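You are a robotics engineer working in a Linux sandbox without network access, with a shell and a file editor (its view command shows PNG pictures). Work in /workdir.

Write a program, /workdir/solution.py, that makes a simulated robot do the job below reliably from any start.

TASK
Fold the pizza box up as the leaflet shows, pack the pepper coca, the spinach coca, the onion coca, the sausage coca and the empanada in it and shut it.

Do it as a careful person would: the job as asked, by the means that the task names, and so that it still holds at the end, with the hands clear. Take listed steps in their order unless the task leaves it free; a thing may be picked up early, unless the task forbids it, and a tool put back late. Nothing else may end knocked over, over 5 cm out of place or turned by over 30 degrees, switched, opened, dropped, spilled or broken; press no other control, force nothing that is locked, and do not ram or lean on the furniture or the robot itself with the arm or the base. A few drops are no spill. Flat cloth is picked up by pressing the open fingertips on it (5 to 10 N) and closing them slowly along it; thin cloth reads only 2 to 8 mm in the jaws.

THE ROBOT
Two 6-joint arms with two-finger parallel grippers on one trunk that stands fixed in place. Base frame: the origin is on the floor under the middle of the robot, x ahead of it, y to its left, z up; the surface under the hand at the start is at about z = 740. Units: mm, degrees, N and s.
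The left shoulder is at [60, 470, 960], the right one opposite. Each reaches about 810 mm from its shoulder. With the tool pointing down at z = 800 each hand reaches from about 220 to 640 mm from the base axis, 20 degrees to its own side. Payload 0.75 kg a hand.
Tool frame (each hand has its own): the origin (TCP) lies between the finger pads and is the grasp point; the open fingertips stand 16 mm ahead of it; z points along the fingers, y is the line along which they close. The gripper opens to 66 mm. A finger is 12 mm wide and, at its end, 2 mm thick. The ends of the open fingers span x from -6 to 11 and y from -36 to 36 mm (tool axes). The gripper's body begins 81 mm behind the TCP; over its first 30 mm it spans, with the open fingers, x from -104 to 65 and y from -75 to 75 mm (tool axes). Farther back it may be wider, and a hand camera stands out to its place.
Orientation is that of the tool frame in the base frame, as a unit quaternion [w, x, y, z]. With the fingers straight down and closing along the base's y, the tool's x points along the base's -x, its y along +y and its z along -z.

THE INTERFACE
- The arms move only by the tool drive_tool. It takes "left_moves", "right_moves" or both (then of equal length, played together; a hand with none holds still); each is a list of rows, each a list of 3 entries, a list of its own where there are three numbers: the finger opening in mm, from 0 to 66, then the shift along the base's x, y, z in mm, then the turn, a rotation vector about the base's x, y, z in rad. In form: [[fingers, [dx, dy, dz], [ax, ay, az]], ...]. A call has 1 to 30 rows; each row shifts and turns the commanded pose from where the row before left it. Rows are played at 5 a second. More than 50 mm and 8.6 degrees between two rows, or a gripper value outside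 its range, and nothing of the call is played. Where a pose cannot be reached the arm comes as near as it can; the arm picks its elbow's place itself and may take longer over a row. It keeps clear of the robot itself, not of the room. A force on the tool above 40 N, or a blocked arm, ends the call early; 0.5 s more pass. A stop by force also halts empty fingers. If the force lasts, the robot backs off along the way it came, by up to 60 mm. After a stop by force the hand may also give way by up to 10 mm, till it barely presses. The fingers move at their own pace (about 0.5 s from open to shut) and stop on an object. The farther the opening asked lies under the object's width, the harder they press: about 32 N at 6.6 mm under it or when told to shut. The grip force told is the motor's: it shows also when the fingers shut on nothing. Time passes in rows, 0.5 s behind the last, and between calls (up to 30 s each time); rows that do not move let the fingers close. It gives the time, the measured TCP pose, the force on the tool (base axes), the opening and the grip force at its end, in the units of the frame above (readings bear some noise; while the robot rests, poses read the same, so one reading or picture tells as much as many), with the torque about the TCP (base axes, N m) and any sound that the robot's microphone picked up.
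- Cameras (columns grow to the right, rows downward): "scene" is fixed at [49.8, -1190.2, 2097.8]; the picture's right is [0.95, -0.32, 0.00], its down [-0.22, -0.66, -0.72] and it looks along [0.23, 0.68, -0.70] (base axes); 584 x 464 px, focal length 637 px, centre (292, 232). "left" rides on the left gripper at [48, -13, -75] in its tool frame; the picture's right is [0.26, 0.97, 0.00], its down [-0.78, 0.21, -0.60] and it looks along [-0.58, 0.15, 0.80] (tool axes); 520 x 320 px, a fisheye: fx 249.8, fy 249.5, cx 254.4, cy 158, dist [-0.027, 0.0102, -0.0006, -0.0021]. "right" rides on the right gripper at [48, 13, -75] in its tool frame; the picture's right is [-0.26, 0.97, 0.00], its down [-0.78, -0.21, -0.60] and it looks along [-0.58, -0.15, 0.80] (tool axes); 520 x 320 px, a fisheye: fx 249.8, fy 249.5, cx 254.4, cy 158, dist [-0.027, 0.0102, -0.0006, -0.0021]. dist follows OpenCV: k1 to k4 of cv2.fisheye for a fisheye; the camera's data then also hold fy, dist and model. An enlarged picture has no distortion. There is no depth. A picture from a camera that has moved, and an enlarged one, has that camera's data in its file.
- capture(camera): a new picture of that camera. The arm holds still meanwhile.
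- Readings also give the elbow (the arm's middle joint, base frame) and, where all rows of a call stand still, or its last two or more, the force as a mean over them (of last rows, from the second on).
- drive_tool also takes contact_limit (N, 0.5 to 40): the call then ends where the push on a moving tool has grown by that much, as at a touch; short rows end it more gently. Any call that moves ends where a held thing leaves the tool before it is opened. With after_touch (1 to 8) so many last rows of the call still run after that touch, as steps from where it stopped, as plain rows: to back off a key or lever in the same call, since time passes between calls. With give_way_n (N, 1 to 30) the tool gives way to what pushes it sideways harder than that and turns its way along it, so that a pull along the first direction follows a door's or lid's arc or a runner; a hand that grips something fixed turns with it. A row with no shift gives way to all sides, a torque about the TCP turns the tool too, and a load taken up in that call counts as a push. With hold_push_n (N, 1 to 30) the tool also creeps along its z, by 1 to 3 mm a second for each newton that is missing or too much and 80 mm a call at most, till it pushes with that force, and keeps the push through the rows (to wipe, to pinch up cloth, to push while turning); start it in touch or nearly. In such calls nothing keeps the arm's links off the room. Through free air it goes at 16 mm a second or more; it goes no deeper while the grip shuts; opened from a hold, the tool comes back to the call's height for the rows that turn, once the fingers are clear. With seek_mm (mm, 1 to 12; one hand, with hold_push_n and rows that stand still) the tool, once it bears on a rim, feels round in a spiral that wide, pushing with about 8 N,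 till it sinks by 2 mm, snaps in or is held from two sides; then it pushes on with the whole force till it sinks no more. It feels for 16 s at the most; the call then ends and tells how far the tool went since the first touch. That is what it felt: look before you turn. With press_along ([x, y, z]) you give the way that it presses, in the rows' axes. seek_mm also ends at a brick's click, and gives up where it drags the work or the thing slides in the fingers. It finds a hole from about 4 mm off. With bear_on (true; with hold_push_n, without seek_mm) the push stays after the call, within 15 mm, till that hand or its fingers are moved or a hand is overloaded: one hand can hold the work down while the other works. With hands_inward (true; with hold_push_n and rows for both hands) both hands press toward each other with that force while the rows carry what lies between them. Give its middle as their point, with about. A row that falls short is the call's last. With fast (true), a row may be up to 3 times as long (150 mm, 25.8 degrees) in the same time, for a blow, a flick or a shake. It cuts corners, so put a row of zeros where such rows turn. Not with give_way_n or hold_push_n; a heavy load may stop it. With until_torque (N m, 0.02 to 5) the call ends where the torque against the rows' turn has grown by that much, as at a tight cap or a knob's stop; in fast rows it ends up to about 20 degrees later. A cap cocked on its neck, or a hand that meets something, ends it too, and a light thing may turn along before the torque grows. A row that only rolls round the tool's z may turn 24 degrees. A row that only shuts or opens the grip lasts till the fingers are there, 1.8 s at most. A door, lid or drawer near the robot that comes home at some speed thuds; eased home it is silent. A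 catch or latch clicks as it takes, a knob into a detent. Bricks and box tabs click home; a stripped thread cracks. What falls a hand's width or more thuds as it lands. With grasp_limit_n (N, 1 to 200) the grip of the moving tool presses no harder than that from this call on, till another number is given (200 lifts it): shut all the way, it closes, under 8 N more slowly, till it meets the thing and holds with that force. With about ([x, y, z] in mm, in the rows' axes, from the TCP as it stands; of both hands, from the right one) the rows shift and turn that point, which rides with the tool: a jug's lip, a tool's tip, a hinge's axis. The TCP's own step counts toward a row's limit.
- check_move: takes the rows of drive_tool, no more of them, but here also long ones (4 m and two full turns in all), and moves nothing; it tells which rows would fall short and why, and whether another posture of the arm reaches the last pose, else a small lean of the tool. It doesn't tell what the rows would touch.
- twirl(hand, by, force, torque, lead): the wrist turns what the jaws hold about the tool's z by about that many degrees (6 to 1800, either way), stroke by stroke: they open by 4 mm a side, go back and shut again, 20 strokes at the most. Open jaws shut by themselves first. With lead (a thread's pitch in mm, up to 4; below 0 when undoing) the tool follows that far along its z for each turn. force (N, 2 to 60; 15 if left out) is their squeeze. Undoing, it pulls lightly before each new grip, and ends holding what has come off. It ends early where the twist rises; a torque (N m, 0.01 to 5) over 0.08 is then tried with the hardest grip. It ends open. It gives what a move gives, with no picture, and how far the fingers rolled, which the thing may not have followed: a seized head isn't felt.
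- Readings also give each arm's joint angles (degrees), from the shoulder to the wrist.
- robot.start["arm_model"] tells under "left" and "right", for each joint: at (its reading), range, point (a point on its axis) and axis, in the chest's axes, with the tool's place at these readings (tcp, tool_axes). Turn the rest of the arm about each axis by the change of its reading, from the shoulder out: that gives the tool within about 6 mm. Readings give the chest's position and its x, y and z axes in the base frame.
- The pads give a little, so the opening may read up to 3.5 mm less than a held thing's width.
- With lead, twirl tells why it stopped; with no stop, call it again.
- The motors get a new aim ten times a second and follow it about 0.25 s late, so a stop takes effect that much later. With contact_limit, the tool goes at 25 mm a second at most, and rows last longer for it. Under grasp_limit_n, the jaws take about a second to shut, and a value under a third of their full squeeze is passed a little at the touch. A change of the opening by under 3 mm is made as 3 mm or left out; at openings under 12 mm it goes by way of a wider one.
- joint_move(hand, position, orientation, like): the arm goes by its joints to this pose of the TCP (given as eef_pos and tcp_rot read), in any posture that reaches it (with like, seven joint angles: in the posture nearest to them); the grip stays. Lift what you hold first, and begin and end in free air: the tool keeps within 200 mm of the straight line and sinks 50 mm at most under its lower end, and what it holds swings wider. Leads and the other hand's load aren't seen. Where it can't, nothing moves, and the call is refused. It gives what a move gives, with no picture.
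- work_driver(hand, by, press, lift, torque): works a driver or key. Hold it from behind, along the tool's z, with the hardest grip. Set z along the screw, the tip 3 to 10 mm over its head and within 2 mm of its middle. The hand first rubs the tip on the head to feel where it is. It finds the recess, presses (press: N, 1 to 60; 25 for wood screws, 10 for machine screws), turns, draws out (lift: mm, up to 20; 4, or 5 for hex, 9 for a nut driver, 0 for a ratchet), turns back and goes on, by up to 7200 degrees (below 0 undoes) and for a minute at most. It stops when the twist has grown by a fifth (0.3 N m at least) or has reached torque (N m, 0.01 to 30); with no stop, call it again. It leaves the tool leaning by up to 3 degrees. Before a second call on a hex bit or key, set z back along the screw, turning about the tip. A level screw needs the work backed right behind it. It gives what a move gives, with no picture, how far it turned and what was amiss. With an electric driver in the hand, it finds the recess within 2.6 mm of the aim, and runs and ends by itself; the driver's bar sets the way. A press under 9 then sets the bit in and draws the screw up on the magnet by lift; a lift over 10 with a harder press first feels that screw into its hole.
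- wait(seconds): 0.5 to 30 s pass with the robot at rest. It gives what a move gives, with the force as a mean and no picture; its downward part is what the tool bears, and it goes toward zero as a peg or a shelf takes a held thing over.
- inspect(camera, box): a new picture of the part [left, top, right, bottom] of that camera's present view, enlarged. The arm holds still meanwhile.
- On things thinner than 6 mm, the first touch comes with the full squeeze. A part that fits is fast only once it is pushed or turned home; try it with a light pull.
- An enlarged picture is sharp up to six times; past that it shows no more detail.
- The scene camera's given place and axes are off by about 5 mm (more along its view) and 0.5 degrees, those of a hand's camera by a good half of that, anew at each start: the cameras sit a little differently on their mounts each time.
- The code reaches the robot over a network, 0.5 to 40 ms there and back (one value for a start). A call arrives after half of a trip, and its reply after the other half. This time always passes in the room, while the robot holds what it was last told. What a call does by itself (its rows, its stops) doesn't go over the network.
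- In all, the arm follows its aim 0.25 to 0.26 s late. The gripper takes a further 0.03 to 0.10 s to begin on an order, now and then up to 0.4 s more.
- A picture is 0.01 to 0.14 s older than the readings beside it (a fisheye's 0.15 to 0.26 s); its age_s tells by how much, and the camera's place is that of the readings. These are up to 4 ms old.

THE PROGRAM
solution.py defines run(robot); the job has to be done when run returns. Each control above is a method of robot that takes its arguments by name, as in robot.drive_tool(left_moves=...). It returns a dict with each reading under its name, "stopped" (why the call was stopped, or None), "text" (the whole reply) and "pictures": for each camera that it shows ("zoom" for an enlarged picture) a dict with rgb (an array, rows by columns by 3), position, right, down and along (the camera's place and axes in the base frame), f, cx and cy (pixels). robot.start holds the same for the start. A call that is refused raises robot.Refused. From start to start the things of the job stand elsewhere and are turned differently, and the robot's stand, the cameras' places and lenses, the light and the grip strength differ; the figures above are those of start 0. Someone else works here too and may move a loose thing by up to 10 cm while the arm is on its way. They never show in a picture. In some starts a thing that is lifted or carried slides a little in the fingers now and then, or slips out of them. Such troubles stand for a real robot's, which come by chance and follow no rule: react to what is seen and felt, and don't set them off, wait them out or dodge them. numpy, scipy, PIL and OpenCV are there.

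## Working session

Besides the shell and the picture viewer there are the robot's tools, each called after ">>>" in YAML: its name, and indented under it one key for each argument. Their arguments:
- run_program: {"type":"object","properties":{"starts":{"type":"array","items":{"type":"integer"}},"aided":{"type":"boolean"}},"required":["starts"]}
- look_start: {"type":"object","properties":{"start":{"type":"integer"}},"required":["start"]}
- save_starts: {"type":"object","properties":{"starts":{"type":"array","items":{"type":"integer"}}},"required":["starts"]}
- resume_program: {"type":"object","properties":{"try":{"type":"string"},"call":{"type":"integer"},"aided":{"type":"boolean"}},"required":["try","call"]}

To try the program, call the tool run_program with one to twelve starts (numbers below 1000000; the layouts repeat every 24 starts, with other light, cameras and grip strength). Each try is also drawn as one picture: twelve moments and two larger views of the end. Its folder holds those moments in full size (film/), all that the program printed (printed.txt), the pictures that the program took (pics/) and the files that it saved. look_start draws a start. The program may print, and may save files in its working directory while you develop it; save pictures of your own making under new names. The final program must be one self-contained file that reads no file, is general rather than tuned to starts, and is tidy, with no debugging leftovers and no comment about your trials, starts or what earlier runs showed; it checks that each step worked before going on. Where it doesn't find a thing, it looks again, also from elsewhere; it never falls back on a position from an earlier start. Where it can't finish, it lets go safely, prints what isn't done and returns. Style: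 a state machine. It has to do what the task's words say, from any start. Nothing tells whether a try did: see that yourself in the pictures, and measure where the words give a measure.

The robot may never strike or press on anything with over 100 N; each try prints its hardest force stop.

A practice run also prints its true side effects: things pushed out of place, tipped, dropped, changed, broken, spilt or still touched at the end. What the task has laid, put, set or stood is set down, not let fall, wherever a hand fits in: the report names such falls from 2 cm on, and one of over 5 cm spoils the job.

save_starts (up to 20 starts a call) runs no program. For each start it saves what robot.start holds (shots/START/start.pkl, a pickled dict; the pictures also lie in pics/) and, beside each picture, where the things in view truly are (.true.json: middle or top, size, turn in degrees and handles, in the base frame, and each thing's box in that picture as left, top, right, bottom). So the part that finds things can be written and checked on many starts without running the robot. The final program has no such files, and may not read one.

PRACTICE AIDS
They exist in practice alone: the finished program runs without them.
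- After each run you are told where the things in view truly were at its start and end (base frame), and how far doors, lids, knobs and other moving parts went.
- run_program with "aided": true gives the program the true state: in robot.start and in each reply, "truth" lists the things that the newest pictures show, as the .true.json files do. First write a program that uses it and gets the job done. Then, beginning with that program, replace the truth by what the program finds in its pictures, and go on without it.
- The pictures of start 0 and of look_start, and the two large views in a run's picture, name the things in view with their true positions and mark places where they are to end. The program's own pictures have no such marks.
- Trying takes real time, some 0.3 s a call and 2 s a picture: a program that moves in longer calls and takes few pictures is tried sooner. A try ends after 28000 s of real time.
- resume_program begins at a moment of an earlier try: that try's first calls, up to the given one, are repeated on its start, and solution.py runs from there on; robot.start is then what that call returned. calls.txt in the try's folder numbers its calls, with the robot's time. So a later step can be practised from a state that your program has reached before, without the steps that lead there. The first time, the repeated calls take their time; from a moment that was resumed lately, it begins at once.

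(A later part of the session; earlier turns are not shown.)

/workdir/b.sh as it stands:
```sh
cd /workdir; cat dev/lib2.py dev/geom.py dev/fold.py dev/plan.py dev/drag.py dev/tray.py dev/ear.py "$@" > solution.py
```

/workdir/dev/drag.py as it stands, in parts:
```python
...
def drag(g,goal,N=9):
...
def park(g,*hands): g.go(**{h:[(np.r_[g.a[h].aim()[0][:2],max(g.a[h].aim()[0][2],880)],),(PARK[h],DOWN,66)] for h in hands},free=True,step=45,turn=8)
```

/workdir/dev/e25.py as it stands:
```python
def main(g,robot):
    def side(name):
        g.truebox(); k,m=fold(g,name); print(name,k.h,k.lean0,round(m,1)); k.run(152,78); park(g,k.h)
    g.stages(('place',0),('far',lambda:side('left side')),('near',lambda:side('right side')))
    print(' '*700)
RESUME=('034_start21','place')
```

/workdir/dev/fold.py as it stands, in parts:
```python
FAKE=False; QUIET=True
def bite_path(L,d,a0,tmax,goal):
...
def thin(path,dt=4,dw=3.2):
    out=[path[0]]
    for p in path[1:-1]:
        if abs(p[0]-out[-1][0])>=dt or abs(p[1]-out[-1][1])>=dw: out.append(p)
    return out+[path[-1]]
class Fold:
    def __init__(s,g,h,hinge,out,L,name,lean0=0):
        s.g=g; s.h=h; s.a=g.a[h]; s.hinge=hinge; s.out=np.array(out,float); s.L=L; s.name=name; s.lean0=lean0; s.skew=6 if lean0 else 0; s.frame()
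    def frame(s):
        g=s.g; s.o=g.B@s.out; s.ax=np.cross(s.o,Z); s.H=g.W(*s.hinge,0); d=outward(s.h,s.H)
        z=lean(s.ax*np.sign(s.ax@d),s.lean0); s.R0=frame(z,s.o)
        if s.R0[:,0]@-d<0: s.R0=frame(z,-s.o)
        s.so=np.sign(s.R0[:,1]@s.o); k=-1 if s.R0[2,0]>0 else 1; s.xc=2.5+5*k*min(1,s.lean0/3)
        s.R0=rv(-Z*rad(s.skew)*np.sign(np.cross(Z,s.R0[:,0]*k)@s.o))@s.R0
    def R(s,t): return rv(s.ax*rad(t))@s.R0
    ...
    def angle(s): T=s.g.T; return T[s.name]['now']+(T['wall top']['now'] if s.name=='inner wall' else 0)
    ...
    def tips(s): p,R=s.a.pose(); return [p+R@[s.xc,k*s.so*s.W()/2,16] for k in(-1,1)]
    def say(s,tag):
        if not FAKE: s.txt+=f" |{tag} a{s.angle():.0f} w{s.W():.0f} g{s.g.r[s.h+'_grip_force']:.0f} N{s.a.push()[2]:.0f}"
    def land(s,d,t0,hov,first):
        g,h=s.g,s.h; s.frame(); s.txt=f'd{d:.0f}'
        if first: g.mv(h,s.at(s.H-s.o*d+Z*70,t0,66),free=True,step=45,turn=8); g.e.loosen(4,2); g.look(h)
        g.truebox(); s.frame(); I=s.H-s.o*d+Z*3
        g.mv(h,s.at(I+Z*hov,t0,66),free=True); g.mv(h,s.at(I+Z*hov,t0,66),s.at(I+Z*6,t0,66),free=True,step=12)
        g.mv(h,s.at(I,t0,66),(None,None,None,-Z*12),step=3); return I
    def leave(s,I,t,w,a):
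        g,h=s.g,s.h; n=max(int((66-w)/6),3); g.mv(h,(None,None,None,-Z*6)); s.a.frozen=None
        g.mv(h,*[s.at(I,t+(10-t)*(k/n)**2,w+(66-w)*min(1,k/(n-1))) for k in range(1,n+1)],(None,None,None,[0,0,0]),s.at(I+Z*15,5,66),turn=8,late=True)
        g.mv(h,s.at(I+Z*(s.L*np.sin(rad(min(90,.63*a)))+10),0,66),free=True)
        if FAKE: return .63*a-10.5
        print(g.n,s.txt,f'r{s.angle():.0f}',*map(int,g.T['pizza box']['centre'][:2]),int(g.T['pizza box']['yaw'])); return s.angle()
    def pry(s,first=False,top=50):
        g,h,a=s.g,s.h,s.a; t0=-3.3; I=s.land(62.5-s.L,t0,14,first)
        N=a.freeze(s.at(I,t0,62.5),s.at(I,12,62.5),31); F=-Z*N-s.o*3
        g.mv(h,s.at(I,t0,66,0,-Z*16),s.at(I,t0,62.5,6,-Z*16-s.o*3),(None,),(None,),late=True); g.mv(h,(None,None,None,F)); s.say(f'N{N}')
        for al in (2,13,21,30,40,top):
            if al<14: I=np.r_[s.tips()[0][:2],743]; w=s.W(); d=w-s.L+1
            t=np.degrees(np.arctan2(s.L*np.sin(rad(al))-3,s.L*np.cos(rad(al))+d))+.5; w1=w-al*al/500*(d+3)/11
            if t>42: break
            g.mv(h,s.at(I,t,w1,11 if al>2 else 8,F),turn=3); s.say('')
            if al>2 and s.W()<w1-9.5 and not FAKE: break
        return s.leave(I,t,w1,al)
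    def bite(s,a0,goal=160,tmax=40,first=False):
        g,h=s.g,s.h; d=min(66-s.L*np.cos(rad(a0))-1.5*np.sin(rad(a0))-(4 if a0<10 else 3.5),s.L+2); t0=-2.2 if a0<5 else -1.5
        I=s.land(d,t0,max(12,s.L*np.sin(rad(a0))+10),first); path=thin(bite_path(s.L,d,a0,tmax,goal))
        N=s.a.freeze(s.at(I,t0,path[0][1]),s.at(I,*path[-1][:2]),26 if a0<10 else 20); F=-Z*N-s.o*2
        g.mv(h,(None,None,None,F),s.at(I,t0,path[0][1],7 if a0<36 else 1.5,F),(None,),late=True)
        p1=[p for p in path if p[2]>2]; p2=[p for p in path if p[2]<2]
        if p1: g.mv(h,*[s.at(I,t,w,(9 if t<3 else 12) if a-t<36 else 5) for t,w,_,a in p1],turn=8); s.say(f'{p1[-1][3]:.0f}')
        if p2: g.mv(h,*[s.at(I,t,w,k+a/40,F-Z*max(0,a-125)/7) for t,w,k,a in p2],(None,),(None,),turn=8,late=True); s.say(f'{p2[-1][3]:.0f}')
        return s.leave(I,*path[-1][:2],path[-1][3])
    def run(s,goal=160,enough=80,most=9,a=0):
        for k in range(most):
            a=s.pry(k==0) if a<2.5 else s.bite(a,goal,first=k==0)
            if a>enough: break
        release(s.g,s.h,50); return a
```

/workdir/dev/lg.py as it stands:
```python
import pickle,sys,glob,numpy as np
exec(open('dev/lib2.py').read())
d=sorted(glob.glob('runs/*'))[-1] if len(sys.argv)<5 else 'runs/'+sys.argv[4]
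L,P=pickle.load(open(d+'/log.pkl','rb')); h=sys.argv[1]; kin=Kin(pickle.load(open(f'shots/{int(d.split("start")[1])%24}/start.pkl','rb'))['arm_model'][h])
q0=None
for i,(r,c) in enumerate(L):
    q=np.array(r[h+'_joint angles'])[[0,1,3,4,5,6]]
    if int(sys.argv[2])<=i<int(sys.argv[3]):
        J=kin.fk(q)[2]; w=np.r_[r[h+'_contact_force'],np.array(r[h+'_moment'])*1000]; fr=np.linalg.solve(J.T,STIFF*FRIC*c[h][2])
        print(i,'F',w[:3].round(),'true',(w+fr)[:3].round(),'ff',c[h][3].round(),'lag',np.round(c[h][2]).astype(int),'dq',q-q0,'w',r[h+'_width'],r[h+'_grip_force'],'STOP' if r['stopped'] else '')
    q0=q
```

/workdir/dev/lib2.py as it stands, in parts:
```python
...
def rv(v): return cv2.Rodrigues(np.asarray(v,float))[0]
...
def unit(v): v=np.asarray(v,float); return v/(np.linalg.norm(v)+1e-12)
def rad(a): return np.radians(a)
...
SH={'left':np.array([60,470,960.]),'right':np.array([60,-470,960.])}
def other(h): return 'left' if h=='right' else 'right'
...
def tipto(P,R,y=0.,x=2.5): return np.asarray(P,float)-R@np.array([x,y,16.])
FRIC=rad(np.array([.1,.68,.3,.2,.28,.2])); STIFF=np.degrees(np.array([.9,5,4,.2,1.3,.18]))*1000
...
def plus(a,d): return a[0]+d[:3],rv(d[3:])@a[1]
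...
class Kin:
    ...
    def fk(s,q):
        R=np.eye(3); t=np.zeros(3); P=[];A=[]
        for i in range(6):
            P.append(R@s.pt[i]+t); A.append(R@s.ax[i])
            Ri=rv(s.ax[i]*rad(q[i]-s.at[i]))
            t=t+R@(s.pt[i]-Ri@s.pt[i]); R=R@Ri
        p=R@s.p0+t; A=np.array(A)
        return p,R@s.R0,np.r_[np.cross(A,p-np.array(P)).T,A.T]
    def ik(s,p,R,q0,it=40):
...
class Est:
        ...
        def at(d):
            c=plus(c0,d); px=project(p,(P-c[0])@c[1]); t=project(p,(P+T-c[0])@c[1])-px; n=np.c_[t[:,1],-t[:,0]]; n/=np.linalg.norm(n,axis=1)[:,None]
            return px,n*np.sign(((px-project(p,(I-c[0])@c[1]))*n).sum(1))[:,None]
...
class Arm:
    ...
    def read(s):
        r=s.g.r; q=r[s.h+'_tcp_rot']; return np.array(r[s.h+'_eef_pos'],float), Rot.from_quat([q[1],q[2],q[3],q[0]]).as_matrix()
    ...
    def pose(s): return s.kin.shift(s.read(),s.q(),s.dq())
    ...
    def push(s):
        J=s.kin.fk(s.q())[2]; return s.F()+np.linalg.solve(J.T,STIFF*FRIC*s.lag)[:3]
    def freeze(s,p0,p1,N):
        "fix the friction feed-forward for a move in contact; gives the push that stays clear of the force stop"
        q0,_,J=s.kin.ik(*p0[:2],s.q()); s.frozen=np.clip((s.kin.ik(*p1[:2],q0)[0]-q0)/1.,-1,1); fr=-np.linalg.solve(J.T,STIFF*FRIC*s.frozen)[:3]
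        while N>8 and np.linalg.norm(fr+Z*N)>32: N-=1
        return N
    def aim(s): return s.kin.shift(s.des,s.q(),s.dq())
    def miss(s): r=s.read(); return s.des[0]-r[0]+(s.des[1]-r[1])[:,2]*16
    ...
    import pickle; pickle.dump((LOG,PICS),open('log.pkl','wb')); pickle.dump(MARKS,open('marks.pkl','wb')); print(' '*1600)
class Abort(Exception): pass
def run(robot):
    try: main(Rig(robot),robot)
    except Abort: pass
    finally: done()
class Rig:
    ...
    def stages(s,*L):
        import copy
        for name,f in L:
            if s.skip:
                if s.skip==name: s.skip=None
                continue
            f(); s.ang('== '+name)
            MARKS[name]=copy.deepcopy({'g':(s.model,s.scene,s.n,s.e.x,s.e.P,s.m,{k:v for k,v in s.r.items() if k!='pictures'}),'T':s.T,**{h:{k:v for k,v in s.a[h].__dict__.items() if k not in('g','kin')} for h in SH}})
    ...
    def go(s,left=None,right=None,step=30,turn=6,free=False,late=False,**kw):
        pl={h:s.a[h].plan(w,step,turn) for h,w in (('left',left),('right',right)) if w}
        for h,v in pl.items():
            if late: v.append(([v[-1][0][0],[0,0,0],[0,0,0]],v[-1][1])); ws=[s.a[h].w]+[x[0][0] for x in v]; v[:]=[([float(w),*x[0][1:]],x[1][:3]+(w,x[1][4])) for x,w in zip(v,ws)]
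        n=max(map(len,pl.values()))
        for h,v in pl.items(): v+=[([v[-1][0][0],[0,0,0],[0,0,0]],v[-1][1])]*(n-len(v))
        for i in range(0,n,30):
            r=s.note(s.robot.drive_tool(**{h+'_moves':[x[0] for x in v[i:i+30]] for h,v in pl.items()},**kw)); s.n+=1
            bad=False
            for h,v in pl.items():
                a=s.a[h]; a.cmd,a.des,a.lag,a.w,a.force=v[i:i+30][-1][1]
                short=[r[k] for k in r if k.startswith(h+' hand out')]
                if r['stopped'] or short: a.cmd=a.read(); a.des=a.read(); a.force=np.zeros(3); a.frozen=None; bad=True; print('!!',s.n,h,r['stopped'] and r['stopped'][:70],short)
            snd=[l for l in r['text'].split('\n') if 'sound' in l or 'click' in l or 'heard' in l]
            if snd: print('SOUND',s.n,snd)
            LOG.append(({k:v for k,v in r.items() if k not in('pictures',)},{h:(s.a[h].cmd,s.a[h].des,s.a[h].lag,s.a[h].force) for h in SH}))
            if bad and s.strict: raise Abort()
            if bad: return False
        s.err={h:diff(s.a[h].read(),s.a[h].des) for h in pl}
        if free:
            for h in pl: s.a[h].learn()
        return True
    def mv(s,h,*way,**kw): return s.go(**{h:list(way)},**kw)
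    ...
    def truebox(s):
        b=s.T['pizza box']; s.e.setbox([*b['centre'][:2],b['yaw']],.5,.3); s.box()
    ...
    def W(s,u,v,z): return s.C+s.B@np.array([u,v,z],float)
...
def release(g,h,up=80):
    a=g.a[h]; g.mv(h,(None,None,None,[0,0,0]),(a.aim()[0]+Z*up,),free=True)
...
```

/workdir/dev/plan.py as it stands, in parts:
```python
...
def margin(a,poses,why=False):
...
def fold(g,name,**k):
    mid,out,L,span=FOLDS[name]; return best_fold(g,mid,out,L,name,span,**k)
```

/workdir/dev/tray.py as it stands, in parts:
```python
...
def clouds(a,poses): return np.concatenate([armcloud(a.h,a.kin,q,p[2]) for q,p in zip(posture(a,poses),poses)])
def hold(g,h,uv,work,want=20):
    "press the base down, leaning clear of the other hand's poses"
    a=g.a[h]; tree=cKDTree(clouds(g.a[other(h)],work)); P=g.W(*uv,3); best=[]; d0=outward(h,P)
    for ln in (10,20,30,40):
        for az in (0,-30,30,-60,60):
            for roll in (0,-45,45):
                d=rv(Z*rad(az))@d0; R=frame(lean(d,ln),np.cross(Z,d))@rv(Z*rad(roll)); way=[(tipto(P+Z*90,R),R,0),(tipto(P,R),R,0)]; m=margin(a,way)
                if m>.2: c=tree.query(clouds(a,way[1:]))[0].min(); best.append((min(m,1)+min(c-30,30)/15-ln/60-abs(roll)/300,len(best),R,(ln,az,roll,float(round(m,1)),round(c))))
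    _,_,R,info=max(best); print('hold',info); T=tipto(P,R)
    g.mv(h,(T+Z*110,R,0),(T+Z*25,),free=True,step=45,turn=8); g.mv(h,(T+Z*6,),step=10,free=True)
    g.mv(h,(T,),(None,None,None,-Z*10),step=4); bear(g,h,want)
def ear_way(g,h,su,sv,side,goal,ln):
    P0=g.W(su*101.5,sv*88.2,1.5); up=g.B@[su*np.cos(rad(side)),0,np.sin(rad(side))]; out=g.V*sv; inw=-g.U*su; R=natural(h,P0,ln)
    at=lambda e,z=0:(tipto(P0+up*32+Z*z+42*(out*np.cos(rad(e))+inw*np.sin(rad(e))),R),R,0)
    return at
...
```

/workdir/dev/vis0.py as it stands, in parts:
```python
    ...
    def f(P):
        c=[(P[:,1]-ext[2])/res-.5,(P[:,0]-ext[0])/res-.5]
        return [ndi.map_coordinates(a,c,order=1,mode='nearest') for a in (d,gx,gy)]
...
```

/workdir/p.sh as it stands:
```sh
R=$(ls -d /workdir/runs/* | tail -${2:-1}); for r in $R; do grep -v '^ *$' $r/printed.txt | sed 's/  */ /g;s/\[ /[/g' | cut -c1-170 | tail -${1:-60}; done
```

```bash
cd /workdir && python3 dev/lg.py right 2 32 | sed 's/  */ /g;s/\. / /g;s/\.\]/]/g'; python3 - <<'E'
import pickle,numpy as np
L,P=pickle.load(open('/workdir/runs/049_start21/log.pkl','rb'))
for i,(r,c) in enumerate(L[:45]):
    b=[t for t in r['truth'] if t['name']=='pizza box']
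    if b: print(i,int(b[0]['centre'][0]),int(b[0]['centre'][1]),end='; ')
print(L[4][0]['right_joint angles'])
E
```

```text
2 F [-10 -8 3] true [14 11 -3] ff [0 0 0] lag [ 1 1 -1 0 -1 -1] dq [ 0.1 0.8 0 0 -0.8 0.1] w 65.5 0.0 
3 F [-2 -0 14] true [24 21 7] ff [ 0 0 -12] lag [ 1 1 -1 1 -1 -1] dq [ 0.4 0.9 -0.5 -1.1 -0.6 0.6] w 65.5 0.0 
4 F [10 6 10] true [-17 -16 15] ff [ -3 0 -16] lag [ 1 -1 1 -1 -1 1] dq [ 0.3 -0.9 1.8 0 -0.6 0.1] w 59.3 6.0 
5 F [-0 0 0] true [-27 -22 6] ff [-3 0 -8] lag [ 1 -1 1 -1 -1 1] dq [ 0.9 0 0.1 1.3 0.3 -0.3] w 56.8 0.3 
6 F [12 6 6] true [-11 -13 12] ff [-3 0 -8] lag [ 1 -1 1 -1 -1 1] dq [ 0.8 -3.2 6.4 -1.3 -5.2 1.3] w 49.7 2.1 
7 F [8 4 5] true [ -8 -12 11] ff [-3 0 -8] lag [ 1 -1 1 -1 -1 1] dq [ 3.4 -7.4 14.8 -9.2 -15.4 6.6] w 38.0 0.1 
8 F [-4 -2 1] true [-19 -17 7] ff [ 0 0 -6] lag [ 1 -1 1 -1 -1 1] dq [ 0.3 -0.1 0.1 -1.2 -0.2 0.4] w 38.6 0.1 
9 F [-8 -7 2] true [12 10 -3] ff [0 0 0] lag [-1 1 -1 1 1 -1] dq [-2.7 2.4 -8.6 5.2 9.6 -4.8] w 65.8 0.0 
10 F [-8 -8 2] true [15 11 -3] ff [0 0 0] lag [-1 1 -1 1 1 -1] dq [-1.3 2.9 -6.1 4.1 6.5 -2.2] w 65.8 0.1 
11 F [ 8 6 -4] true [-11 -11 2] ff [0 0 0] lag [ 1 -1 1 1 1 -1] dq [ 0.9 0.1 1.3 1.9 1.5 -0.2] w 65.8 0.0 
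12 F [3 2 1] true [ 5 4 -5] ff [0 0 0] lag [-1 1 1 1 -1 -1] dq [-0.5 -0.1 1.5 1.2 -1.9 -1 ] w 65.8 0.1 
13 F [-4 -4 14] true [14 13 7] ff [ 0 0 -12] lag [ 1 1 -1 -1 -1 -1] dq [ 0.5 0.9 -0.3 -1.9 0 0.7] w 66.0 0.4 
14 F [ 9 5 12] true [-11 -12 18] ff [ -3 0 -16] lag [ 1 -1 1 -1 -1 1] dq [ 0.4 -0.7 1.4 -0.1 -0.3 0.3] w 59.3 6.2 
15 F [ 8 5 16] true [-13 -13 21] ff [ -3 0 -20] lag [ 1 -1 1 -1 -1 1] dq [ 0 -0.1 0.1 0 -0.1 0 ] w 59.3 6.6 
16 F [11 7 13] true [-7 -9 18] ff [ -3 0 -20] lag [ 1 -1 1 -1 -1 1] dq [ 0.5 -2.8 5.6 -0.9 -4.4 0.7] w 55.9 11.1 
17 F [11 5 13] true [-3 -8 19] ff [ -3 0 -20] lag [ 1 -1 1 -1 -1 1] dq [ 2.6 -6.3 12.5 -7.2 -12.9 5.9] w 49.0 10.3 
18 F [ 8 3 15] true [ -5 -10 21] ff [ -3 0 -20] lag [ 1 -1 1 -1 -1 1] dq [ 2.3 -2.8 6.5 -8.8 -7.7 8 ] w 42.6 0.1 
19 F [-1 1 1] true [-14 -12 7] ff [-0 0 -6] lag [ 1 -1 1 -1 -1 1] dq [ 0.6 -0.1 0 -2.7 -0.3 0.5] w 44.4 0.3 
20 F [-7 -6 2] true [ 9 8 -4] ff [0 0 0] lag [-1 1 -1 1 1 -1] dq [ -4.6 3.8 -11.9 14.4 14.4 -12.5] w 66.0 0.0 
21 F [-8 -7 2] true [10 9 -3] ff [0 0 0] lag [-1 1 -1 1 1 -1] dq [-1.2 2.2 -5.7 4.1 7.1 -2.5] w 66.0 0.1 
22 F [4 3 1] true [-2 -2 -1] ff [0 0 0] lag [ 1 0 1 1 -1 1] dq [ 0.2 0.1 1.8 2.5 -0.6 2.6] w 66.0 0.1 
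23 F [2 1 1] true [ 3 2 -6] ff [0 0 0] lag [ 1 1 1 1 -1 -1] dq [ 0.1 0.5 0.9 0.3 -0.9 -1 ] w 66.0 0.0 
24 F [-4 -2 14] true [10 12 7] ff [ 0 0 -12] lag [ 0 1 -1 0 -1 1] dq [ 0.3 0.9 -0.4 -1.2 -0.5 0.8] w 65.5 0.1 
25 F [11 6 10] true [-6 -9 16] ff [ -3 0 -16] lag [ 1 -1 1 -1 -1 1] dq [ 0.2 -0.6 1 -0.1 -0.2 0.4] w 59.3 6.0 
26 F [ 7 5 23] true [-10 -10 29] ff [ -3 0 -28] lag [ 1 -1 1 -1 -1 1] dq [ 0.3 0 0.1 -0.8 0 0.6] w 59.3 6.2 
27 F [12 9 22] true [-3 -5 27] ff [ -3 0 -28] lag [ 1 -1 1 -1 -1 1] dq [ 0.4 -2.1 4 -1.3 -3.8 1 ] w 55.9 11.4 
28 F [11 7 21] true [-2 -5 27] ff [ -3 0 -28] lag [ 1 -1 1 -1 -1 1] dq [ 2.4 -4.6 9.2 -7.5 -10.3 6.9] w 51.8 16.3 
29 F [10 4 24] true [-1 -8 30] ff [ -3 0 -28] lag [ 1 -1 1 -1 -1 1] dq [ 2.2 -2.4 5.4 -9.2 -6.6 8.7] w 51.3 16.3 
30 F [ 9 5 24] true [-1 -7 30] ff [ -3 0 -28] lag [ 1 -1 1 -1 -1 1] dq [ 3.1 -1.8 5.5 -17 -5.8 19.8] w 40.5 0.0 
31 F [-1 -2 1] true [-11 -14 8] ff [ 0 0 -6] lag [ 1 -1 1 -1 -1 1] dq [ 0.9 0 0.3 -5.3 0.3 0 ] w 43.5 0.0 
0 389 15; 1 389 15; 2 389 15; 3 389 15; 4 388 14; 5 374 19; 6 367 21; 7 359 22; 8 359 22; 9 356 22; 10 356 22; 11 356 22; 12 356 22; 13 356 22; 14 354 21; 15 354 21; 16 349 20; 17 341 20; 18 340 20; 19 341 20; 20 338 21; 21 338 21; 22 338 21; 23 338 21; 24 338 21; 25 336 21; 26 336 20; 27 333 19; 28 329 20; 29 329 20; 30 328 21; 31 328 21; 32 328 21; 33 328 21; 34 328 21; 35 328 21; 36 328 21; 37 325 20; 38 321 21; 39 321 21; 40 321 22; 41 321 22; 42 321 22; 43 321 22; 44 322 22; [39.0, 62.7, 0.0, 44.3, 12.8, 65.3, -44.0]
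```

```bash
cd /workdir && cat > dev/fr.py <<'E'
import pickle,sys,glob,numpy as np
exec(open('dev/lib2.py').read())
np.set_printoptions(precision=2)
for d in ['034_start0','025_start21','049_start21','048_start21','032_start21']:
  L,P=pickle.load(open('runs/'+d+'/log.pkl','rb'))
  for h in SH:
    kin=Kin(pickle.load(open(f'shots/{int(d.split("start")[1])%24}/start.pkl','rb'))['arm_model'][h]); T=[];S=[];q0=None
    for r,c in L:
        q=np.array(r[h+'_joint angles'])[[0,1,3,4,5,6]]
        if q0 is not None and abs(q-q0).max()>1 and abs(c[h][3]).max()==0 and r[h+'_eef_pos'][2]>762 and r[h+'_grip_force']<1:
            J=kin.fk(q)[2]; w=np.r_[r[h+'_contact_force'],np.array(r[h+'_moment'])*1000]; T.append(J.T@w); S.append(c[h][2])
        q0=q
    if len(T)<6: continue
    T=np.array(T);S=np.array(S); out=[]
    for j in range(6):
        k=abs(S[:,j])>.99; v=-T[k,j]*S[k,j]; out.append(f'{np.median(v):.0f}±{np.std(v):.0f}')
    print(d,h,len(T),*out)
print(STIFF*FRIC)
E
python3 dev/fr.py
```

```text
034_start0 left 14 15±404 -151±873 1766±846 3±107 649±1132 2±23
034_start0 right 14 23±243 -52±647 1581±869 24±91 605±881 -2±24
025_start21 left 10 -81±217 534±608 1599±727 19±79 -501±920 -9±23
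049_start21 right 32 61±271 1133±876 1258±726 56±85 -269±835 -22±44
048_start21 right 21 153±233 570±888 1461±803 -2±92 -224±932 -26±32
032_start21 left 24 102±224 448±547 1498±543 20±88 181±933 -8±24
032_start21 right 35 481±375 -723±948 2406±625 97±111 -1573±1592 -15±30
[  90. 3400. 1200.   40.  364.   36.]
```

```bash
cd /workdir
python3 - <<'E'
s=open('dev/lib2.py').read()
a=s.index("    def freeze("); b=s.index("    def aim(s):")
s=s[:a]+'''    def freeze(s,p0,p1):
        "fix the friction feed-forward for a move in contact"
        q0=s.kin.ik(*p0[:2],s.q())[0]; s.frozen=np.clip((s.kin.ik(*p1[:2],q0)[0]-q0)/1.,-1,1)*.85
'''+s[b:]
s=s.replace("class Abort(Exception): pass","class Abort(Exception): pass\nHOME=np.array([392,15,178.])")
open('dev/lib2.py','w').write(s)
s=open('dev/fold.py').read()
s=s.replace("class Fold:",'''def bear(g,h,want,most=33,side=0):
    "press down until the arm reads about this force"
    a=g.a[h]; N=-a.force[2]
    for k in range(3):
        F=a.F(); e=np.sqrt(max(want**2-F[:2]@F[:2],100))-F[2]; N1=np.clip(N+.8*e,8,most)
        if abs(N1-N)<2 or FAKE: break
        N=N1; g.mv(h,(None,None,None,-Z*N+side))
    return N
class Fold:''')
s=s.replace("""        g.mv(h,*[s.at(I,t+(10-t)""","""        I0=I; d=np.r_[HOME[:2],740]+rv(Z*rad(HOME[2]))@g.B.T@(I-g.C)-I; I=I+d*min(1,14/max(np.linalg.norm(d),1e-6)); g.mv(h,s.at(I,t,w)[:2]+(None,-Z*6+np.clip((I-I0)/4,-3,3)),step=5)
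        g.mv(h,*[s.at(I,t+(10-t)""")
s=s.replace("N=a.freeze(s.at(I,t0,62.5),s.at(I,12,62.5),31); F=-Z*N-s.o*3","a.freeze(s.at(I,t0,62.5),s.at(I,12,62.5))")
s=s.replace("g.mv(h,s.at(I,t0,66,0,-Z*16),s.at(I,t0,62.5,6,-Z*16-s.o*3),(None,),(None,),late=True); g.mv(h,(None,None,None,F)); s.say(f'N{N}')","g.mv(h,s.at(I,t0,66,0,-Z*20),s.at(I,t0,62.5,6,-Z*20-s.o*2),(None,),(None,),late=True)")
s=s.replace("if al<14: I=np.r_","if al<14: N=bear(g,h,32,34,-s.o*2); F=-Z*N-s.o*2; s.txt+=f' N{N:.0f}'; I=np.r_")
s=s.replace("N=s.a.freeze(s.at(I,t0,path[0][1]),s.at(I,*path[-1][:2]),26 if a0<10 else 20); F=-Z*N-s.o*2","F=-Z*18-s.o*2")
s=s.replace("(None,),(None,),turn=8,late=True); s.say","(None,),(None,),turn=8,late=True,grasp_limit_n=20); s.say").replace("F-Z*max(0,a-125)/7)","F)")
s=s.replace("        g.mv(h,s.at(I,t0,66),(None,None,None,-Z*12),step=3); return I","        g.mv(h,s.at(I,t0,66),(None,None,None,-Z*12),step=3,grasp_limit_n=200); return I")
s=s.replace(" N{s.a.push()[2]:.0f}"," F{np.linalg.norm(s.a.F()):.0f}")
a=s.index("    def run(")
s=s[:a]+'''    def run(s,goal=160,enough=80,most=9,a=0):
        for k in range(most):
            try: a=s.pry(k==0) if a<8 else s.bite(a,goal,first=k==0)
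            except Abort: print(s.txt); s.g.mv(s.h,(None,None,66),(None,),(s.a.aim()[0]+Z*70,s.R(0)),free=True); a=s.angle()
            if a>enough: break
        release(s.g,s.h,50); return a
'''
s=s.replace("def pry(s,first=False,top=50):","def pry(s,first=False,top=50):")
open('dev/fold.py','w').write(s)
E
sh b.sh dev/e25.py
```

```text
(no output)
```

>>> resume_program:
  try: "034_start21"
  call: 25
  aided: true

```text
start 21: the program ran to its end; ended at 291 s after 155 calls; force stops 4, the hardest at 43 N; side effects: coca box right side is still touched; picture: runs/050_start21/film.png
truly, at the start (base frame, mm): pizza box middle [376.0, 18.0, 741.0], turned 171.0 degrees; pepper coca middle [400.0, 286.0, 760.0], turned -65.0 degrees; pizza box inside top [376.0, 17.0, 743.0], turned 171.0 degrees; spinach coca middle [473.0, 328.0, 760.0], turned -66.0 degrees; onion coca middle [547.0, 371.0, 760.0], turned -56.0 degrees; sausage coca middle [445.0, -457.0, 760.0], turned 99.0 degrees; empanada middle [361.0, -470.0, 760.0], turned 102.0 degrees; pizza box back wall middle [359.0, -98.0, 741.0], turned to -0.0 degrees (shut 90.0, open 0.0); pizza box lid middle [342.0, -208.0, 741.0], turned to 0.0 degrees (shut 90.0, open 0.0); pizza box right back ear middle [233.0, -78.0, 741.0], turned to 0.0 degrees (shut 90.0, open 0.0); pizza box right lid wing middle [226.0, -194.0, 741.0], turned to 0.0 degrees (shut 90.0, open 0.0); pizza box right front ear middle [268.0, 153.0, 741.0], turned to -0.0 degrees (shut 90.0, open 0.0); pizza box left back ear middle [485.0, -116.0, 741.0], turned to 0.0 degrees (shut 90.0, open 0.0); pizza box left lid wing middle [458.0, -229.0, 741.0], turned to 0.0 degrees (shut 90.0, open 0.0);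 pizza box front wall middle [394.0, 134.0, 741.0], turned to -0.0 degrees (shut 90.0, open 0.0); pizza box wall top middle [398.0, 163.0, 741.0], turned to -0.0 degrees (shut 90.0, open 0.0)
truly, at the end (base frame, mm): pizza box middle [407.0, -20.0, 742.0], turned 164.0 degrees; pepper coca middle [399.0, 288.0, 760.0], turned -66.0 degrees; pizza box inside top [407.0, -22.0, 743.0], turned 164.0 degrees; spinach coca middle [473.0, 330.0, 760.0], turned -67.0 degrees; onion coca middle [547.0, 372.0, 760.0], turned -57.0 degrees; sausage coca middle [445.0, -457.0, 760.0], turned 99.0 degrees; empanada middle [361.0, -470.0, 760.0], turned 102.0 degrees; pizza box right front ear middle [344.0, 121.0, 767.0], turned to -1.2 degrees (shut 90.0, open 0.0); pizza box right side middle [311.0, 8.0, 767.0], turned to 93.7 degrees (shut 90.0, open 0.0); pizza box front wall middle [440.0, 92.0, 742.0], turned to 0.1 degrees (shut 90.0, open 0.0); pizza box wall top middle [448.0, 120.0, 742.0], turned to 0.1 degrees (shut 90.0, open 0.0); pizza box inner wall middle [456.0, 147.0, 742.0], turned to 0.0 degrees (shut 90.0, open 0.0); pizza box right back ear middle [278.0, -104.0, 767.0], turned to -1.2 degrees (shut 90.0, open 0.0); pizza box left side middle [508.0, -50.0, 767.0], turned to 81.1 degrees (shut 90.0, open 0.0); pizza box left front ear middle [544.0, 62.0, 766.0], turned to -5.0 degrees (shut 90.0, open 0.0); pizza box back wall middle [374.0, -133.0, 741.0], turned to 0.0 degrees (shut 90.0, open 0.0)
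truly, parts that move: pizza box back wall turns from 90 (shut) to 0 (open) degrees: -0 at the start, -0 to 0.4 on the way, 0 at the end; pizza box lid turns from 90 (shut) to 0 (open) degrees: 0 at the start, -0.4 to 0 on the way, -0 at the end; pizza box right back ear turns from 90 (shut) to 0 (open) degrees: 0 at the start, -1.2 to 0.2 on the way, -1.2 at the end; pizza box right lid wing turns from 90 (shut) to 0 (open) degrees: 0 at the start, 0 to 0.2 on the way, 0.2 at the end; pizza box right front ear turns from 90 (shut) to 0 (open) degrees: -0 at the start, -1.2 to 0.2 on the way, -1.2 at the end; pizza box left back ear turns from 90 (shut) to 0 (open) degrees: 0 at the start, -17.8 to 0.1 on the way, -5.4 at the end; pizza box left lid wing turns from 90 (shut) to 0 (open) degrees: 0 at the start, 0 to 0.2 on the way, 0.2 at the end; pizza box front wall turns from 90 (shut) to 0 (open) degrees: -0 at the start, -0 to 1.1 on the way, 0.1 at the end
2 741 173  
right side left 6 1.7
!! 123 left stopped in row 3 (left hand): the force on the tool passed its limit a []
d11 N20 | a2 w53 g9 F24 N30 | a10 w53 g21 F32 | a17 w52 g20 F35
!! 135 left stopped in row 4 (left hand): the force on the tool passed its limit a []
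d11 N26 | a6 w50 g1 F27 N32 | a14 w49 g22 F31 | a21 w49 g21 F36
!! 146 left stopped in row 4 (left hand): the force on the tool passed its limit a []
d11 N20 | a8 w51 g1 F26 N30 | a17 w50 g22 F33 | a24 w49 g19 F36
156 d11 |56 a44 w49 g9 F38 r18 389 -2 168
165 d13 |68 a59 w46 g9 F38 r30 390 -6 167
!! 173 left stopped in row 3 (left hand): the held thing left the tool; the comman []
d17 |86 a92 w40 g0 F31 |126 a135 w11 g4 F38
!! 179 left None ['row 8 (row 8: joint 2 at its end (1 is at the shoulder); short by 6.0 mm and 4.0 degrees)']
d46
!! 180 left stopped in row 2 (left hand): the force on the tool passed its limit a []
```

```bash
cd /workdir && sh p.sh
```

```text
left side right 12 1.3
42 d11 N34 | a3 w58 g17 F36 N34 | a11 w58 g22 F34 | a17 w54 g17 F34 | a3 w43 g0 F34 r3 389 15 176
57 d11 N34 | a6 w58 g17 F35 N31 | a14 w53 g13 F30 | a18 w48 g6 F30 | a3 w42 g0 F29 r3 385 17 175
72 d11 N32 | a7 w58 g16 F33 N32 | a14 w54 g15 F33 | a20 w54 g15 F32 | a27 w54 g14 F34 | a33 w49 g10 F35 | a40 w48 g13 F35 r16 390 18 173
81 d13 |66 a55 w46 g5 F22 r28 387 19 174
91 d17 |78 a68 w47 g3 F18 |124 a70 w40 g19 F33 r63 388 20 173
100 d38 |153 a142 w18 g8 F19 r77 381 20 173
109 d49 |153 a145 w23 g7 F19 r82 378 22 173
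111 == far box 378 22 741 173 
right side left 6 1.7
!! 123 left stopped in row 3 (left hand): the force on the tool passed its limit a []
d11 N20 | a2 w53 g9 F24 N30 | a10 w53 g21 F32 | a17 w52 g20 F35
!! 135 left stopped in row 4 (left hand): the force on the tool passed its limit a []
d11 N26 | a6 w50 g1 F27 N32 | a14 w49 g22 F31 | a21 w49 g21 F36
!! 146 left stopped in row 4 (left hand): the force on the tool passed its limit a []
d11 N20 | a8 w51 g1 F26 N30 | a17 w50 g22 F33 | a24 w49 g19 F36
156 d11 |56 a44 w49 g9 F38 r18 389 -2 168
165 d13 |68 a59 w46 g9 F38 r30 390 -6 167
!! 173 left stopped in row 3 (left hand): the held thing left the tool; the comman []
d17 |86 a92 w40 g0 F31 |126 a135 w11 g4 F38
!! 179 left None ['row 8 (row 8: joint 2 at its end (1 is at the shoulder); short by 6.0 mm and 4.0 degrees)']
d46
!! 180 left stopped in row 2 (left hand): the force on the tool passed its limit a []
```

```bash
cd /workdir && python3 - <<'E'
import pickle,numpy as np
L,P=pickle.load(open('/workdir/runs/050_start21/log.pkl','rb'))
seen=set()
for i,(r,c) in enumerate(L):
    k=[k for k in r if 'hand out' in k]
    if r['stopped'] or k:
        t=(r['stopped'] or '')[30:60]
        if t in seen: continue
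        seen.add(t); print(i,r['stopped'],[(x,r[x]) for x in k]); print([l[:300] for l in r['text'].split('\n') if not l.startswith(('left_','right_','chest','time','stopped'))][:3])
E
```

```text
95 stopped in row 3 (left hand): the force on the tool passed its limit at 40 N (the readings are from after the stop); the commanded pose is now the measured one []
["left joints allow a turn about the tool's z of: [110.0, -230.0]", 'stops so far: 1, the hardest at 40 N']
145 stopped in row 3 (left hand): the held thing left the tool; the commanded pose is now the measured one []
["left joints allow a turn about the tool's z of: [100.0, -240.0]", 'stops so far: 3, the hardest at 40 N']
151 None [('left hand out of reach, approached as far as the arm can', 'row 8 (row 8: joint 2 at its end (1 is at the shoulder); short by 6.0 mm and 4.0 degrees)')]
['left hand out of reach, approached as far as the arm can: row 8 (row 8: joint 2 at its end (1 is at the shoulder); short by 6.0 mm and 4.0 degrees)', "left joints allow a turn about the tool's z of: [110.0, -240.0]", 'stops so far: 3, the hardest at 40 N']
```

```bash
cd /workdir
python3 - <<'E'
s=open('dev/lib2.py').read()
a=s.index("                if r['stopped'] or short:"); b=s.index("            snd=")
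s=s[:a]+'''                if short: print('!! short',s.n,h,short[0][-60:])
                if r['stopped']: a.cmd=a.read(); a.des=plus(a.cmd,-a.bias); a.lag=np.zeros(6); a.force=np.zeros(3); a.frozen=None; bad=True; print('!!',s.n,h,r['stopped'][11:70])
'''+s[b:]
open('dev/lib2.py','w').write(s)
s=open('dev/fold.py').read()
a=s.index("    def leave(")
s=s[:a]+'''    def load(s,want,most):
        F=s.a.F(); e=np.sqrt(max(want**2-F[:2]@F[:2],100))-F[2]; s.N=np.clip(s.N+np.clip(.8*e,-8,8),8,most); return -Z*s.N-s.o*2
    def leave(s,I,t,w,a):
        g,h=s.g,s.h; n=max(int((66-w)/6),3); g.mv(h,(None,None,None,-Z*6)); s.a.frozen=None
        d=np.r_[HOME[:2],740]+rv(Z*rad(HOME[2]))@g.B.T@(I-g.C)-I; d*=min(1,14/max(np.linalg.norm(d),1e-6)); I=I+d
        g.mv(h,s.at(I,t,w)[:2]+(None,-Z*6+d/5),*[s.at(I,t+(10-t)*(k/n)**2,w+(66-w)*min(1,k/(n-1))) for k in range(1,n+1)],(None,None,None,[0,0,0]),s.at(I+Z*15,5,66),turn=8,step=15,late=True)
        g.mv(h,s.at(I+Z*(s.L*np.sin(rad(min(90,.63*a)))+10),0,66),free=True)
        if FAKE: return .63*a-10.5
        print(g.n,s.txt,f'r{s.angle():.0f}',*map(int,g.T['pizza box']['centre'][:2]),int(g.T['pizza box']['yaw'])); return s.angle()
    def pry(s,first=False,tmax=38):
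        g,h,a=s.g,s.h,s.a; t=-3.3; I=s.land(62.5-s.L,t,14,first); a.freeze(s.at(I,t,62.5),s.at(I,16,62.5)); s.N=20; F=-Z*20-s.o*2
        g.mv(h,s.at(I,t,66,0,F),s.at(I,t,62.5,6,F),(None,),(None,),late=True); g.mv(h,(None,None,None,s.load(31,34)))
        for al in (3,9,14,18,22,26,31,37,44,52):
            I=np.r_[s.tips()[0][:2],743]; w=s.W(); d=max(w+2-s.L,0); t1=np.degrees(np.arctan2(s.L*np.sin(rad(al))-3,s.L*np.cos(rad(al))+d))+.5
            if t1>tmax+3 or w<s.L-9: break
            t=min(t1,tmax); g.mv(h,s.at(I,t,w,min(11,6+al/3),s.load(31,34)),turn=4); s.say('')
            if al>3 and g.r[h+'_grip_force']<3 and not FAKE: break
        return s.leave(I,t,s.W(),al)
    def bite(s,a0,goal=160,tmax=40,first=False):
        g,h=s.g,s.h; d=min(66-s.L*np.cos(rad(a0))-1.5*np.sin(rad(a0))-3.5,s.L+2); t0=-1.5; s.N=16
        I=s.land(d,t0,max(12,s.L*np.sin(rad(a0))+10),first); path=thin(bite_path(s.L,d,a0,tmax,goal))
        g.mv(h,(None,None,None,-Z*16),s.at(I,t0,path[0][1],7 if a0<36 else 1.5,-Z*16-s.o*2),(None,),late=True)
        for k in range(0,len(path),4):
            F=s.load(28,22); part=path[k:k+4]
            g.mv(h,*[s.at(I,t,w,1.5+a/40 if sq<2 else 5 if a-t>36 else 11,F) for t,w,sq,a in part],turn=8,late=part[0][2]<2)
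        g.mv(h,(None,),(None,)); s.say(f'{path[-1][3]:.0f}')
        return s.leave(I,*path[-1][:2],path[-1][3])
    def run(s,goal=160,enough=80,most=9,a=0):
        for k in range(most):
            try: a=s.pry(k==0) if a<8 else s.bite(a,goal,first=k==0)
            except Abort: print(s.txt); s.g.mv(s.h,(None,None,66),(None,),(s.a.aim()[0]+Z*70,s.R(0)),free=True); a=s.angle()
            if a>enough: break
        release(s.g,s.h,50); return a
'''
s=s.replace("s.txt+=f\" |{tag} a{s.angle():.0f} w{s.W():.0f} g{s.g.r[s.h+'_grip_force']:.0f} F{np.linalg.norm(s.a.F()):.0f}\"","s.txt+=f\" |{tag} {s.angle():.0f} {s.W():.0f} {s.g.r[s.h+'_grip_force']:.0f} {np.linalg.norm(s.a.F()):.0f}\"")
open('dev/fold.py','w').write(s)
E
sh b.sh dev/e25.py
```

```text
(no output)
```

>>> resume_program:
  try: "034_start21"
  call: 25
  aided: true

```text
start 21: the program ran to its end; ended at 269 s after 158 calls; force stops 2, the hardest at 40 N; side effects: none; picture: runs/051_start21/film.png
truly, at the start (base frame, mm): pizza box middle [376.0, 18.0, 741.0], turned 171.0 degrees; pepper coca middle [400.0, 286.0, 760.0], turned -65.0 degrees; pizza box inside top [376.0, 17.0, 743.0], turned 171.0 degrees; spinach coca middle [473.0, 328.0, 760.0], turned -66.0 degrees; onion coca middle [547.0, 371.0, 760.0], turned -56.0 degrees; sausage coca middle [445.0, -457.0, 760.0], turned 99.0 degrees; empanada middle [361.0, -470.0, 760.0], turned 102.0 degrees; pizza box back wall middle [359.0, -98.0, 741.0], turned to -0.0 degrees (shut 90.0, open 0.0); pizza box lid middle [342.0, -208.0, 741.0], turned to 0.0 degrees (shut 90.0, open 0.0); pizza box right back ear middle [233.0, -78.0, 741.0], turned to 0.0 degrees (shut 90.0, open 0.0); pizza box right lid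 wing middle [226.0, -194.0, 741.0], turned to 0.0 degrees (shut 90.0, open 0.0); pizza box right front ear middle [268.0, 153.0, 741.0], turned to -0.0 degrees (shut 90.0, open 0.0); pizza box left back ear middle [485.0, -116.0, 741.0], turned to 0.0 degrees (shut 90.0, open 0.0); pizza box left lid wing middle [458.0, -229.0, 741.0], turned to 0.0 degrees (shut 90.0, open 0.0); pizza box front wall middle [394.0, 134.0, 741.0], turned to -0.0 degrees (shut 90.0, open 0.0); pizza box wall top middle [398.0, 163.0, 741.0], turned to -0.0 degrees (shut 90.0, open 0.0)
truly, at the end (base frame, mm): pizza box middle [407.0, -14.0, 741.0], turned 162.0 degrees; pepper coca middle [403.0, 288.0, 760.0], turned -65.0 degrees; pizza box inside top [407.0, -15.0, 743.0], turned 162.0 degrees; spinach coca middle [477.0, 331.0, 760.0], turned -66.0 degrees; onion coca middle [550.0, 374.0, 760.0], turned -56.0 degrees; sausage coca middle [445.0, -457.0, 760.0], turned 99.0 degrees; empanada middle [361.0, -470.0, 760.0], turned 102.0 degrees; pizza box lid flap middle [302.0, -334.0, 742.0], turned to 0.2 degrees (shut 90.0, open 0.0); serving board middle [403.0, -463.0, 745.0], turned 99.0 degrees; pizza box lid middle [336.0, -232.0, 741.0], turned to -0.0 degrees (shut 90.0, open 0.0); serving board middle [478.0, 332.0, 745.0], turned -59.0 degrees; pizza box left lid wing middle [446.0, -271.0, 742.0], turned to 0.2 degrees (shut 90.0, open 0.0); pizza box right lid wing middle [223.0, -198.0, 742.0], turned to 0.2 degrees (shut 90.0, open 0.0); pizza box right front ear middle [343.0, 131.0, 767.0], turned to -3.3 degrees (shut 90.0, open 0.0); pizza box left back ear middle [475.0, -159.0, 766.0], turned to -11.3 degrees (shut 90.0, open 0.0); pizza box back wall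 middle [371.0, -125.0, 741.0], turned to 0.0 degrees (shut 90.0, open 0.0)
truly, parts that move: pizza box back wall turns from 90 (shut) to 0 (open) degrees: -0 at the start, -0 to 0.4 on the way, 0 at the end; pizza box lid turns from 90 (shut) to 0 (open) degrees: 0 at the start, -0.4 to 0 on the way, -0 at the end; pizza box right back ear turns from 90 (shut) to 0 (open) degrees: 0 at the start, -16.1 to 0.2 on the way, -3.6 at the end; pizza box right lid wing turns from 90 (shut) to 0 (open) degrees: 0 at the start, 0 to 0.2 on the way, 0.2 at the end; pizza box right front ear turns from 90 (shut) to 0 (open) degrees: -0 at the start, -15.9 to 0.3 on the way, -3.3 at the end; pizza box left back ear turns from 90 (shut) to 0 (open) degrees: 0 at the start, -28.5 to 0.1 on the way, -11.3 at the end; pizza box left lid wing turns from 90 (shut) to 0 (open) degrees: 0 at the start, 0 to 0.2 on the way, 0.2 at the end; pizza box front wall turns from 90 (shut) to 0 (open) degrees: -0 at the start, -0 to 1 on the way, 0.1 at the end
y 3.0 mm and 0.0 degrees)
!! short 176 left end (1 is at the shoulder); short by 8.0 mm and 1.0 degrees)
181 d48 |154 144 22 8 24 r82 407 -14 162
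183 == near box 407 -14 741 162  RFE=-3.3 LBE=-11.3
```

```bash
cd /workdir && sh p.sh
```

```text
left side right 12 1.3
43 d11 | 5 59 21 36 | 9 57 15 28 | 12 52 13 29 | 15 48 22 33 | 19 48 21 32 | 23 48 21 31 | 27 48 21 30 | 33 48 21 34 r10 380 14 171
54 d12 |60 48 48 5 31 r23 383 19 171
65 d15 |75 65 45 7 32 r35 387 20 171
78 d20 |125 128 14 0 30 r71 389 19 171
91 d44 |153 148 21 8 23 r85 385 20 171
93 == far box 385 20 741 171 
right side left 6 1.2
!! 106 left row 1 (left hand): the force on the tool passed its limit a
d11 | 2 54 6 24 | 7 53 19 28 | 11 53 18 30 | 15 53 18 32 | 18 53 18 33
!! 117 left row 1 (left hand): the force on the tool passed its limit a
d11 | 6 53 5 26 | 10 53 19 26 | 15 52 18 33 | 18 52 17 32
134 d11 | 6 53 4 24 | 11 50 13 29 | 15 49 22 31 | 19 49 21 35 | 23 49 21 34 | 27 49 21 35 | 32 48 18 33 | 38 48 22 35 r14 383 -1 168
!! 141 left row 2 (left hand): the held thing left the tool; the comman
d12
155 d16 |125 130 10 3 24 r72 394 -8 166
!! short 163 left end (1 is at the shoulder); short by 7.0 mm and 1.0 degrees)
168 d45 |154 135 18 3 17 r76 407 -13 162
!! short 174 left end (1 is at the shoulder); short by 8.0 mm and 4.0 degrees)
!! short 175 left end (1 is at the shoulder); short by 3.0 mm and 0.0 degrees)
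!! short 176 left end (1 is at the shoulder); short by 8.0 mm and 1.0 degrees)
181 d48 |154 144 22 8 24 r82 407 -14 162
183 == near box 407 -14 741 162 RFE=-3.3 LBE=-11.3
```

```bash
cd /workdir && sed -i 's/s.load(31,34)),turn=4)/s.load(31 if al<19 else 27,34)),turn=4)/' dev/fold.py && cat > dev/ear.py <<'E'
def turned(pose,P,ax,a): R=rv(unit(ax)*rad(a)); return P+R@(pose[0]-P),R@pose[1]
def ang(g,name,fake=0): return fake if FAKE else g.T[name]['now']
def ear_name(su,sv): return f"{'right' if su>0 else 'left'} {'back' if sv>0 else 'front'} ear"
def ear_path(g,su,sv,flip,r=43,deep=22):
    sg=rad(ang(g,ear_name(su,sv).split()[0]+' side',85)); up=g.B@[su*np.cos(sg),0,np.sin(sg)]; n=g.B@[-su*np.sin(sg),0,np.cos(sg)]; o=g.V*sv
    P0=g.W(su*101.5,sv*88.2,1.5); R=frame(-up,n*flip); T=(tipto(P0+up*(49.4-deep)+o*r,R),R)
    return lambda e,z=0:turned((T[0]+up*z,R),P0,np.cross(o,n),e)
def ear_plan(g,h,su,sv,e0,goal):
    return max((margin(g.a[h],[ear_path(g,su,sv,f)(e) for e in np.linspace(e0,goal,7)],True),f) for f in(1,-1))
def ear(g,h,su,sv,goal=155):
    name=ear_name(su,sv); a=g.a[h]; g.truebox(); e0=ang(g,name); m,flip=ear_plan(g,h,su,sv,e0,goal); f=ear_path(g,su,sv,flip); txt=f'{name} {m[0]:.1f}{m[1]}'
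    g.mv(h,(*f(e0,70),30),free=True,step=45,turn=8); g.mv(h,f(e0,32),free=True,step=20); g.mv(h,f(e0),step=10); g.mv(h,(None,None,0),(None,),grasp_limit_n=200)
    for e1 in (40,80,115,goal):
        if e1<=e0: continue
        g.mv(h,*[f(e) for e in np.linspace(e0,e1,6)[1:]],turn=8); e0=e1
        if not FAKE: txt+=f" |{e1} {ang(g,name):.0f} s{ang(g,name.split()[0]+' side'):.0f} w{g.r[h+'_width']:.0f} m{np.linalg.norm(a.miss()):.0f}"
    e1=.63*goal-10; g.mv(h,*[f(e) for e in np.linspace(goal,e1,8)[1:]],turn=8); g.mv(h,(None,None,22),(None,),f(e1,70),free=True); g.ang(txt)
def ears(g,h,sv):
    g.truebox(); work=[(*ear_path(g,su,sv,ear_plan(g,h,su,sv,0,155)[1])(e),30) for su in(1,-1) for e in(0,50,100,150)]
    hold(g,other(h),(0,-sv*100),work,20)
    for su in (1,-1): ear(g,h,su,sv)
    park(g,h); release(g,other(h),100); park(g,other(h))
E
python3 - <<'E'
s=open('/workdir/dev/tray.py').read()
s=s[:s.index('def ear_way')]
s=s.replace("way=[(tipto(P+Z*90,R),R,0),(tipto(P,R),R,0)]; m=margin(a,way)","way=[(tipto(P+Z*90,R),R,0),(tipto(P,R),R,0)]; m=margin(a,way)")
s=s.replace("for ln in (10,20,30,40)","for ln in (0,10,20,30)").replace("g.mv(h,(T,),(None,None,None,-Z*10),step=4); bear(g,h,want)","g.mv(h,(T,),(None,None,None,-Z*want),step=4)")
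s=s.replace("tree=cKDTree(clouds(g.a[other(h)],work))","tree=cKDTree(np.concatenate([clouds(g.a[other(h)],[w]) for w in work]))")
open('/workdir/dev/tray.py','w').write(s)
E
cat > dev/e26.py <<'E'
def main(g,robot):
    g.stages(('near',0),('place2',lambda:(g.truebox(),drag(g,(370,10,178)),park(g,*SH))),('fears',lambda:ears(g,'left',-1)),('bears',lambda:ears(g,'right',1)))
    print(' '*700)
RESUME=('051_start21','near')
E
sh b.sh dev/e26.py; cat dev/drag.py | grep -n "front=" 
```

```text
11:    front='left' if g.V[1]<0 else 'right'; S={}
```

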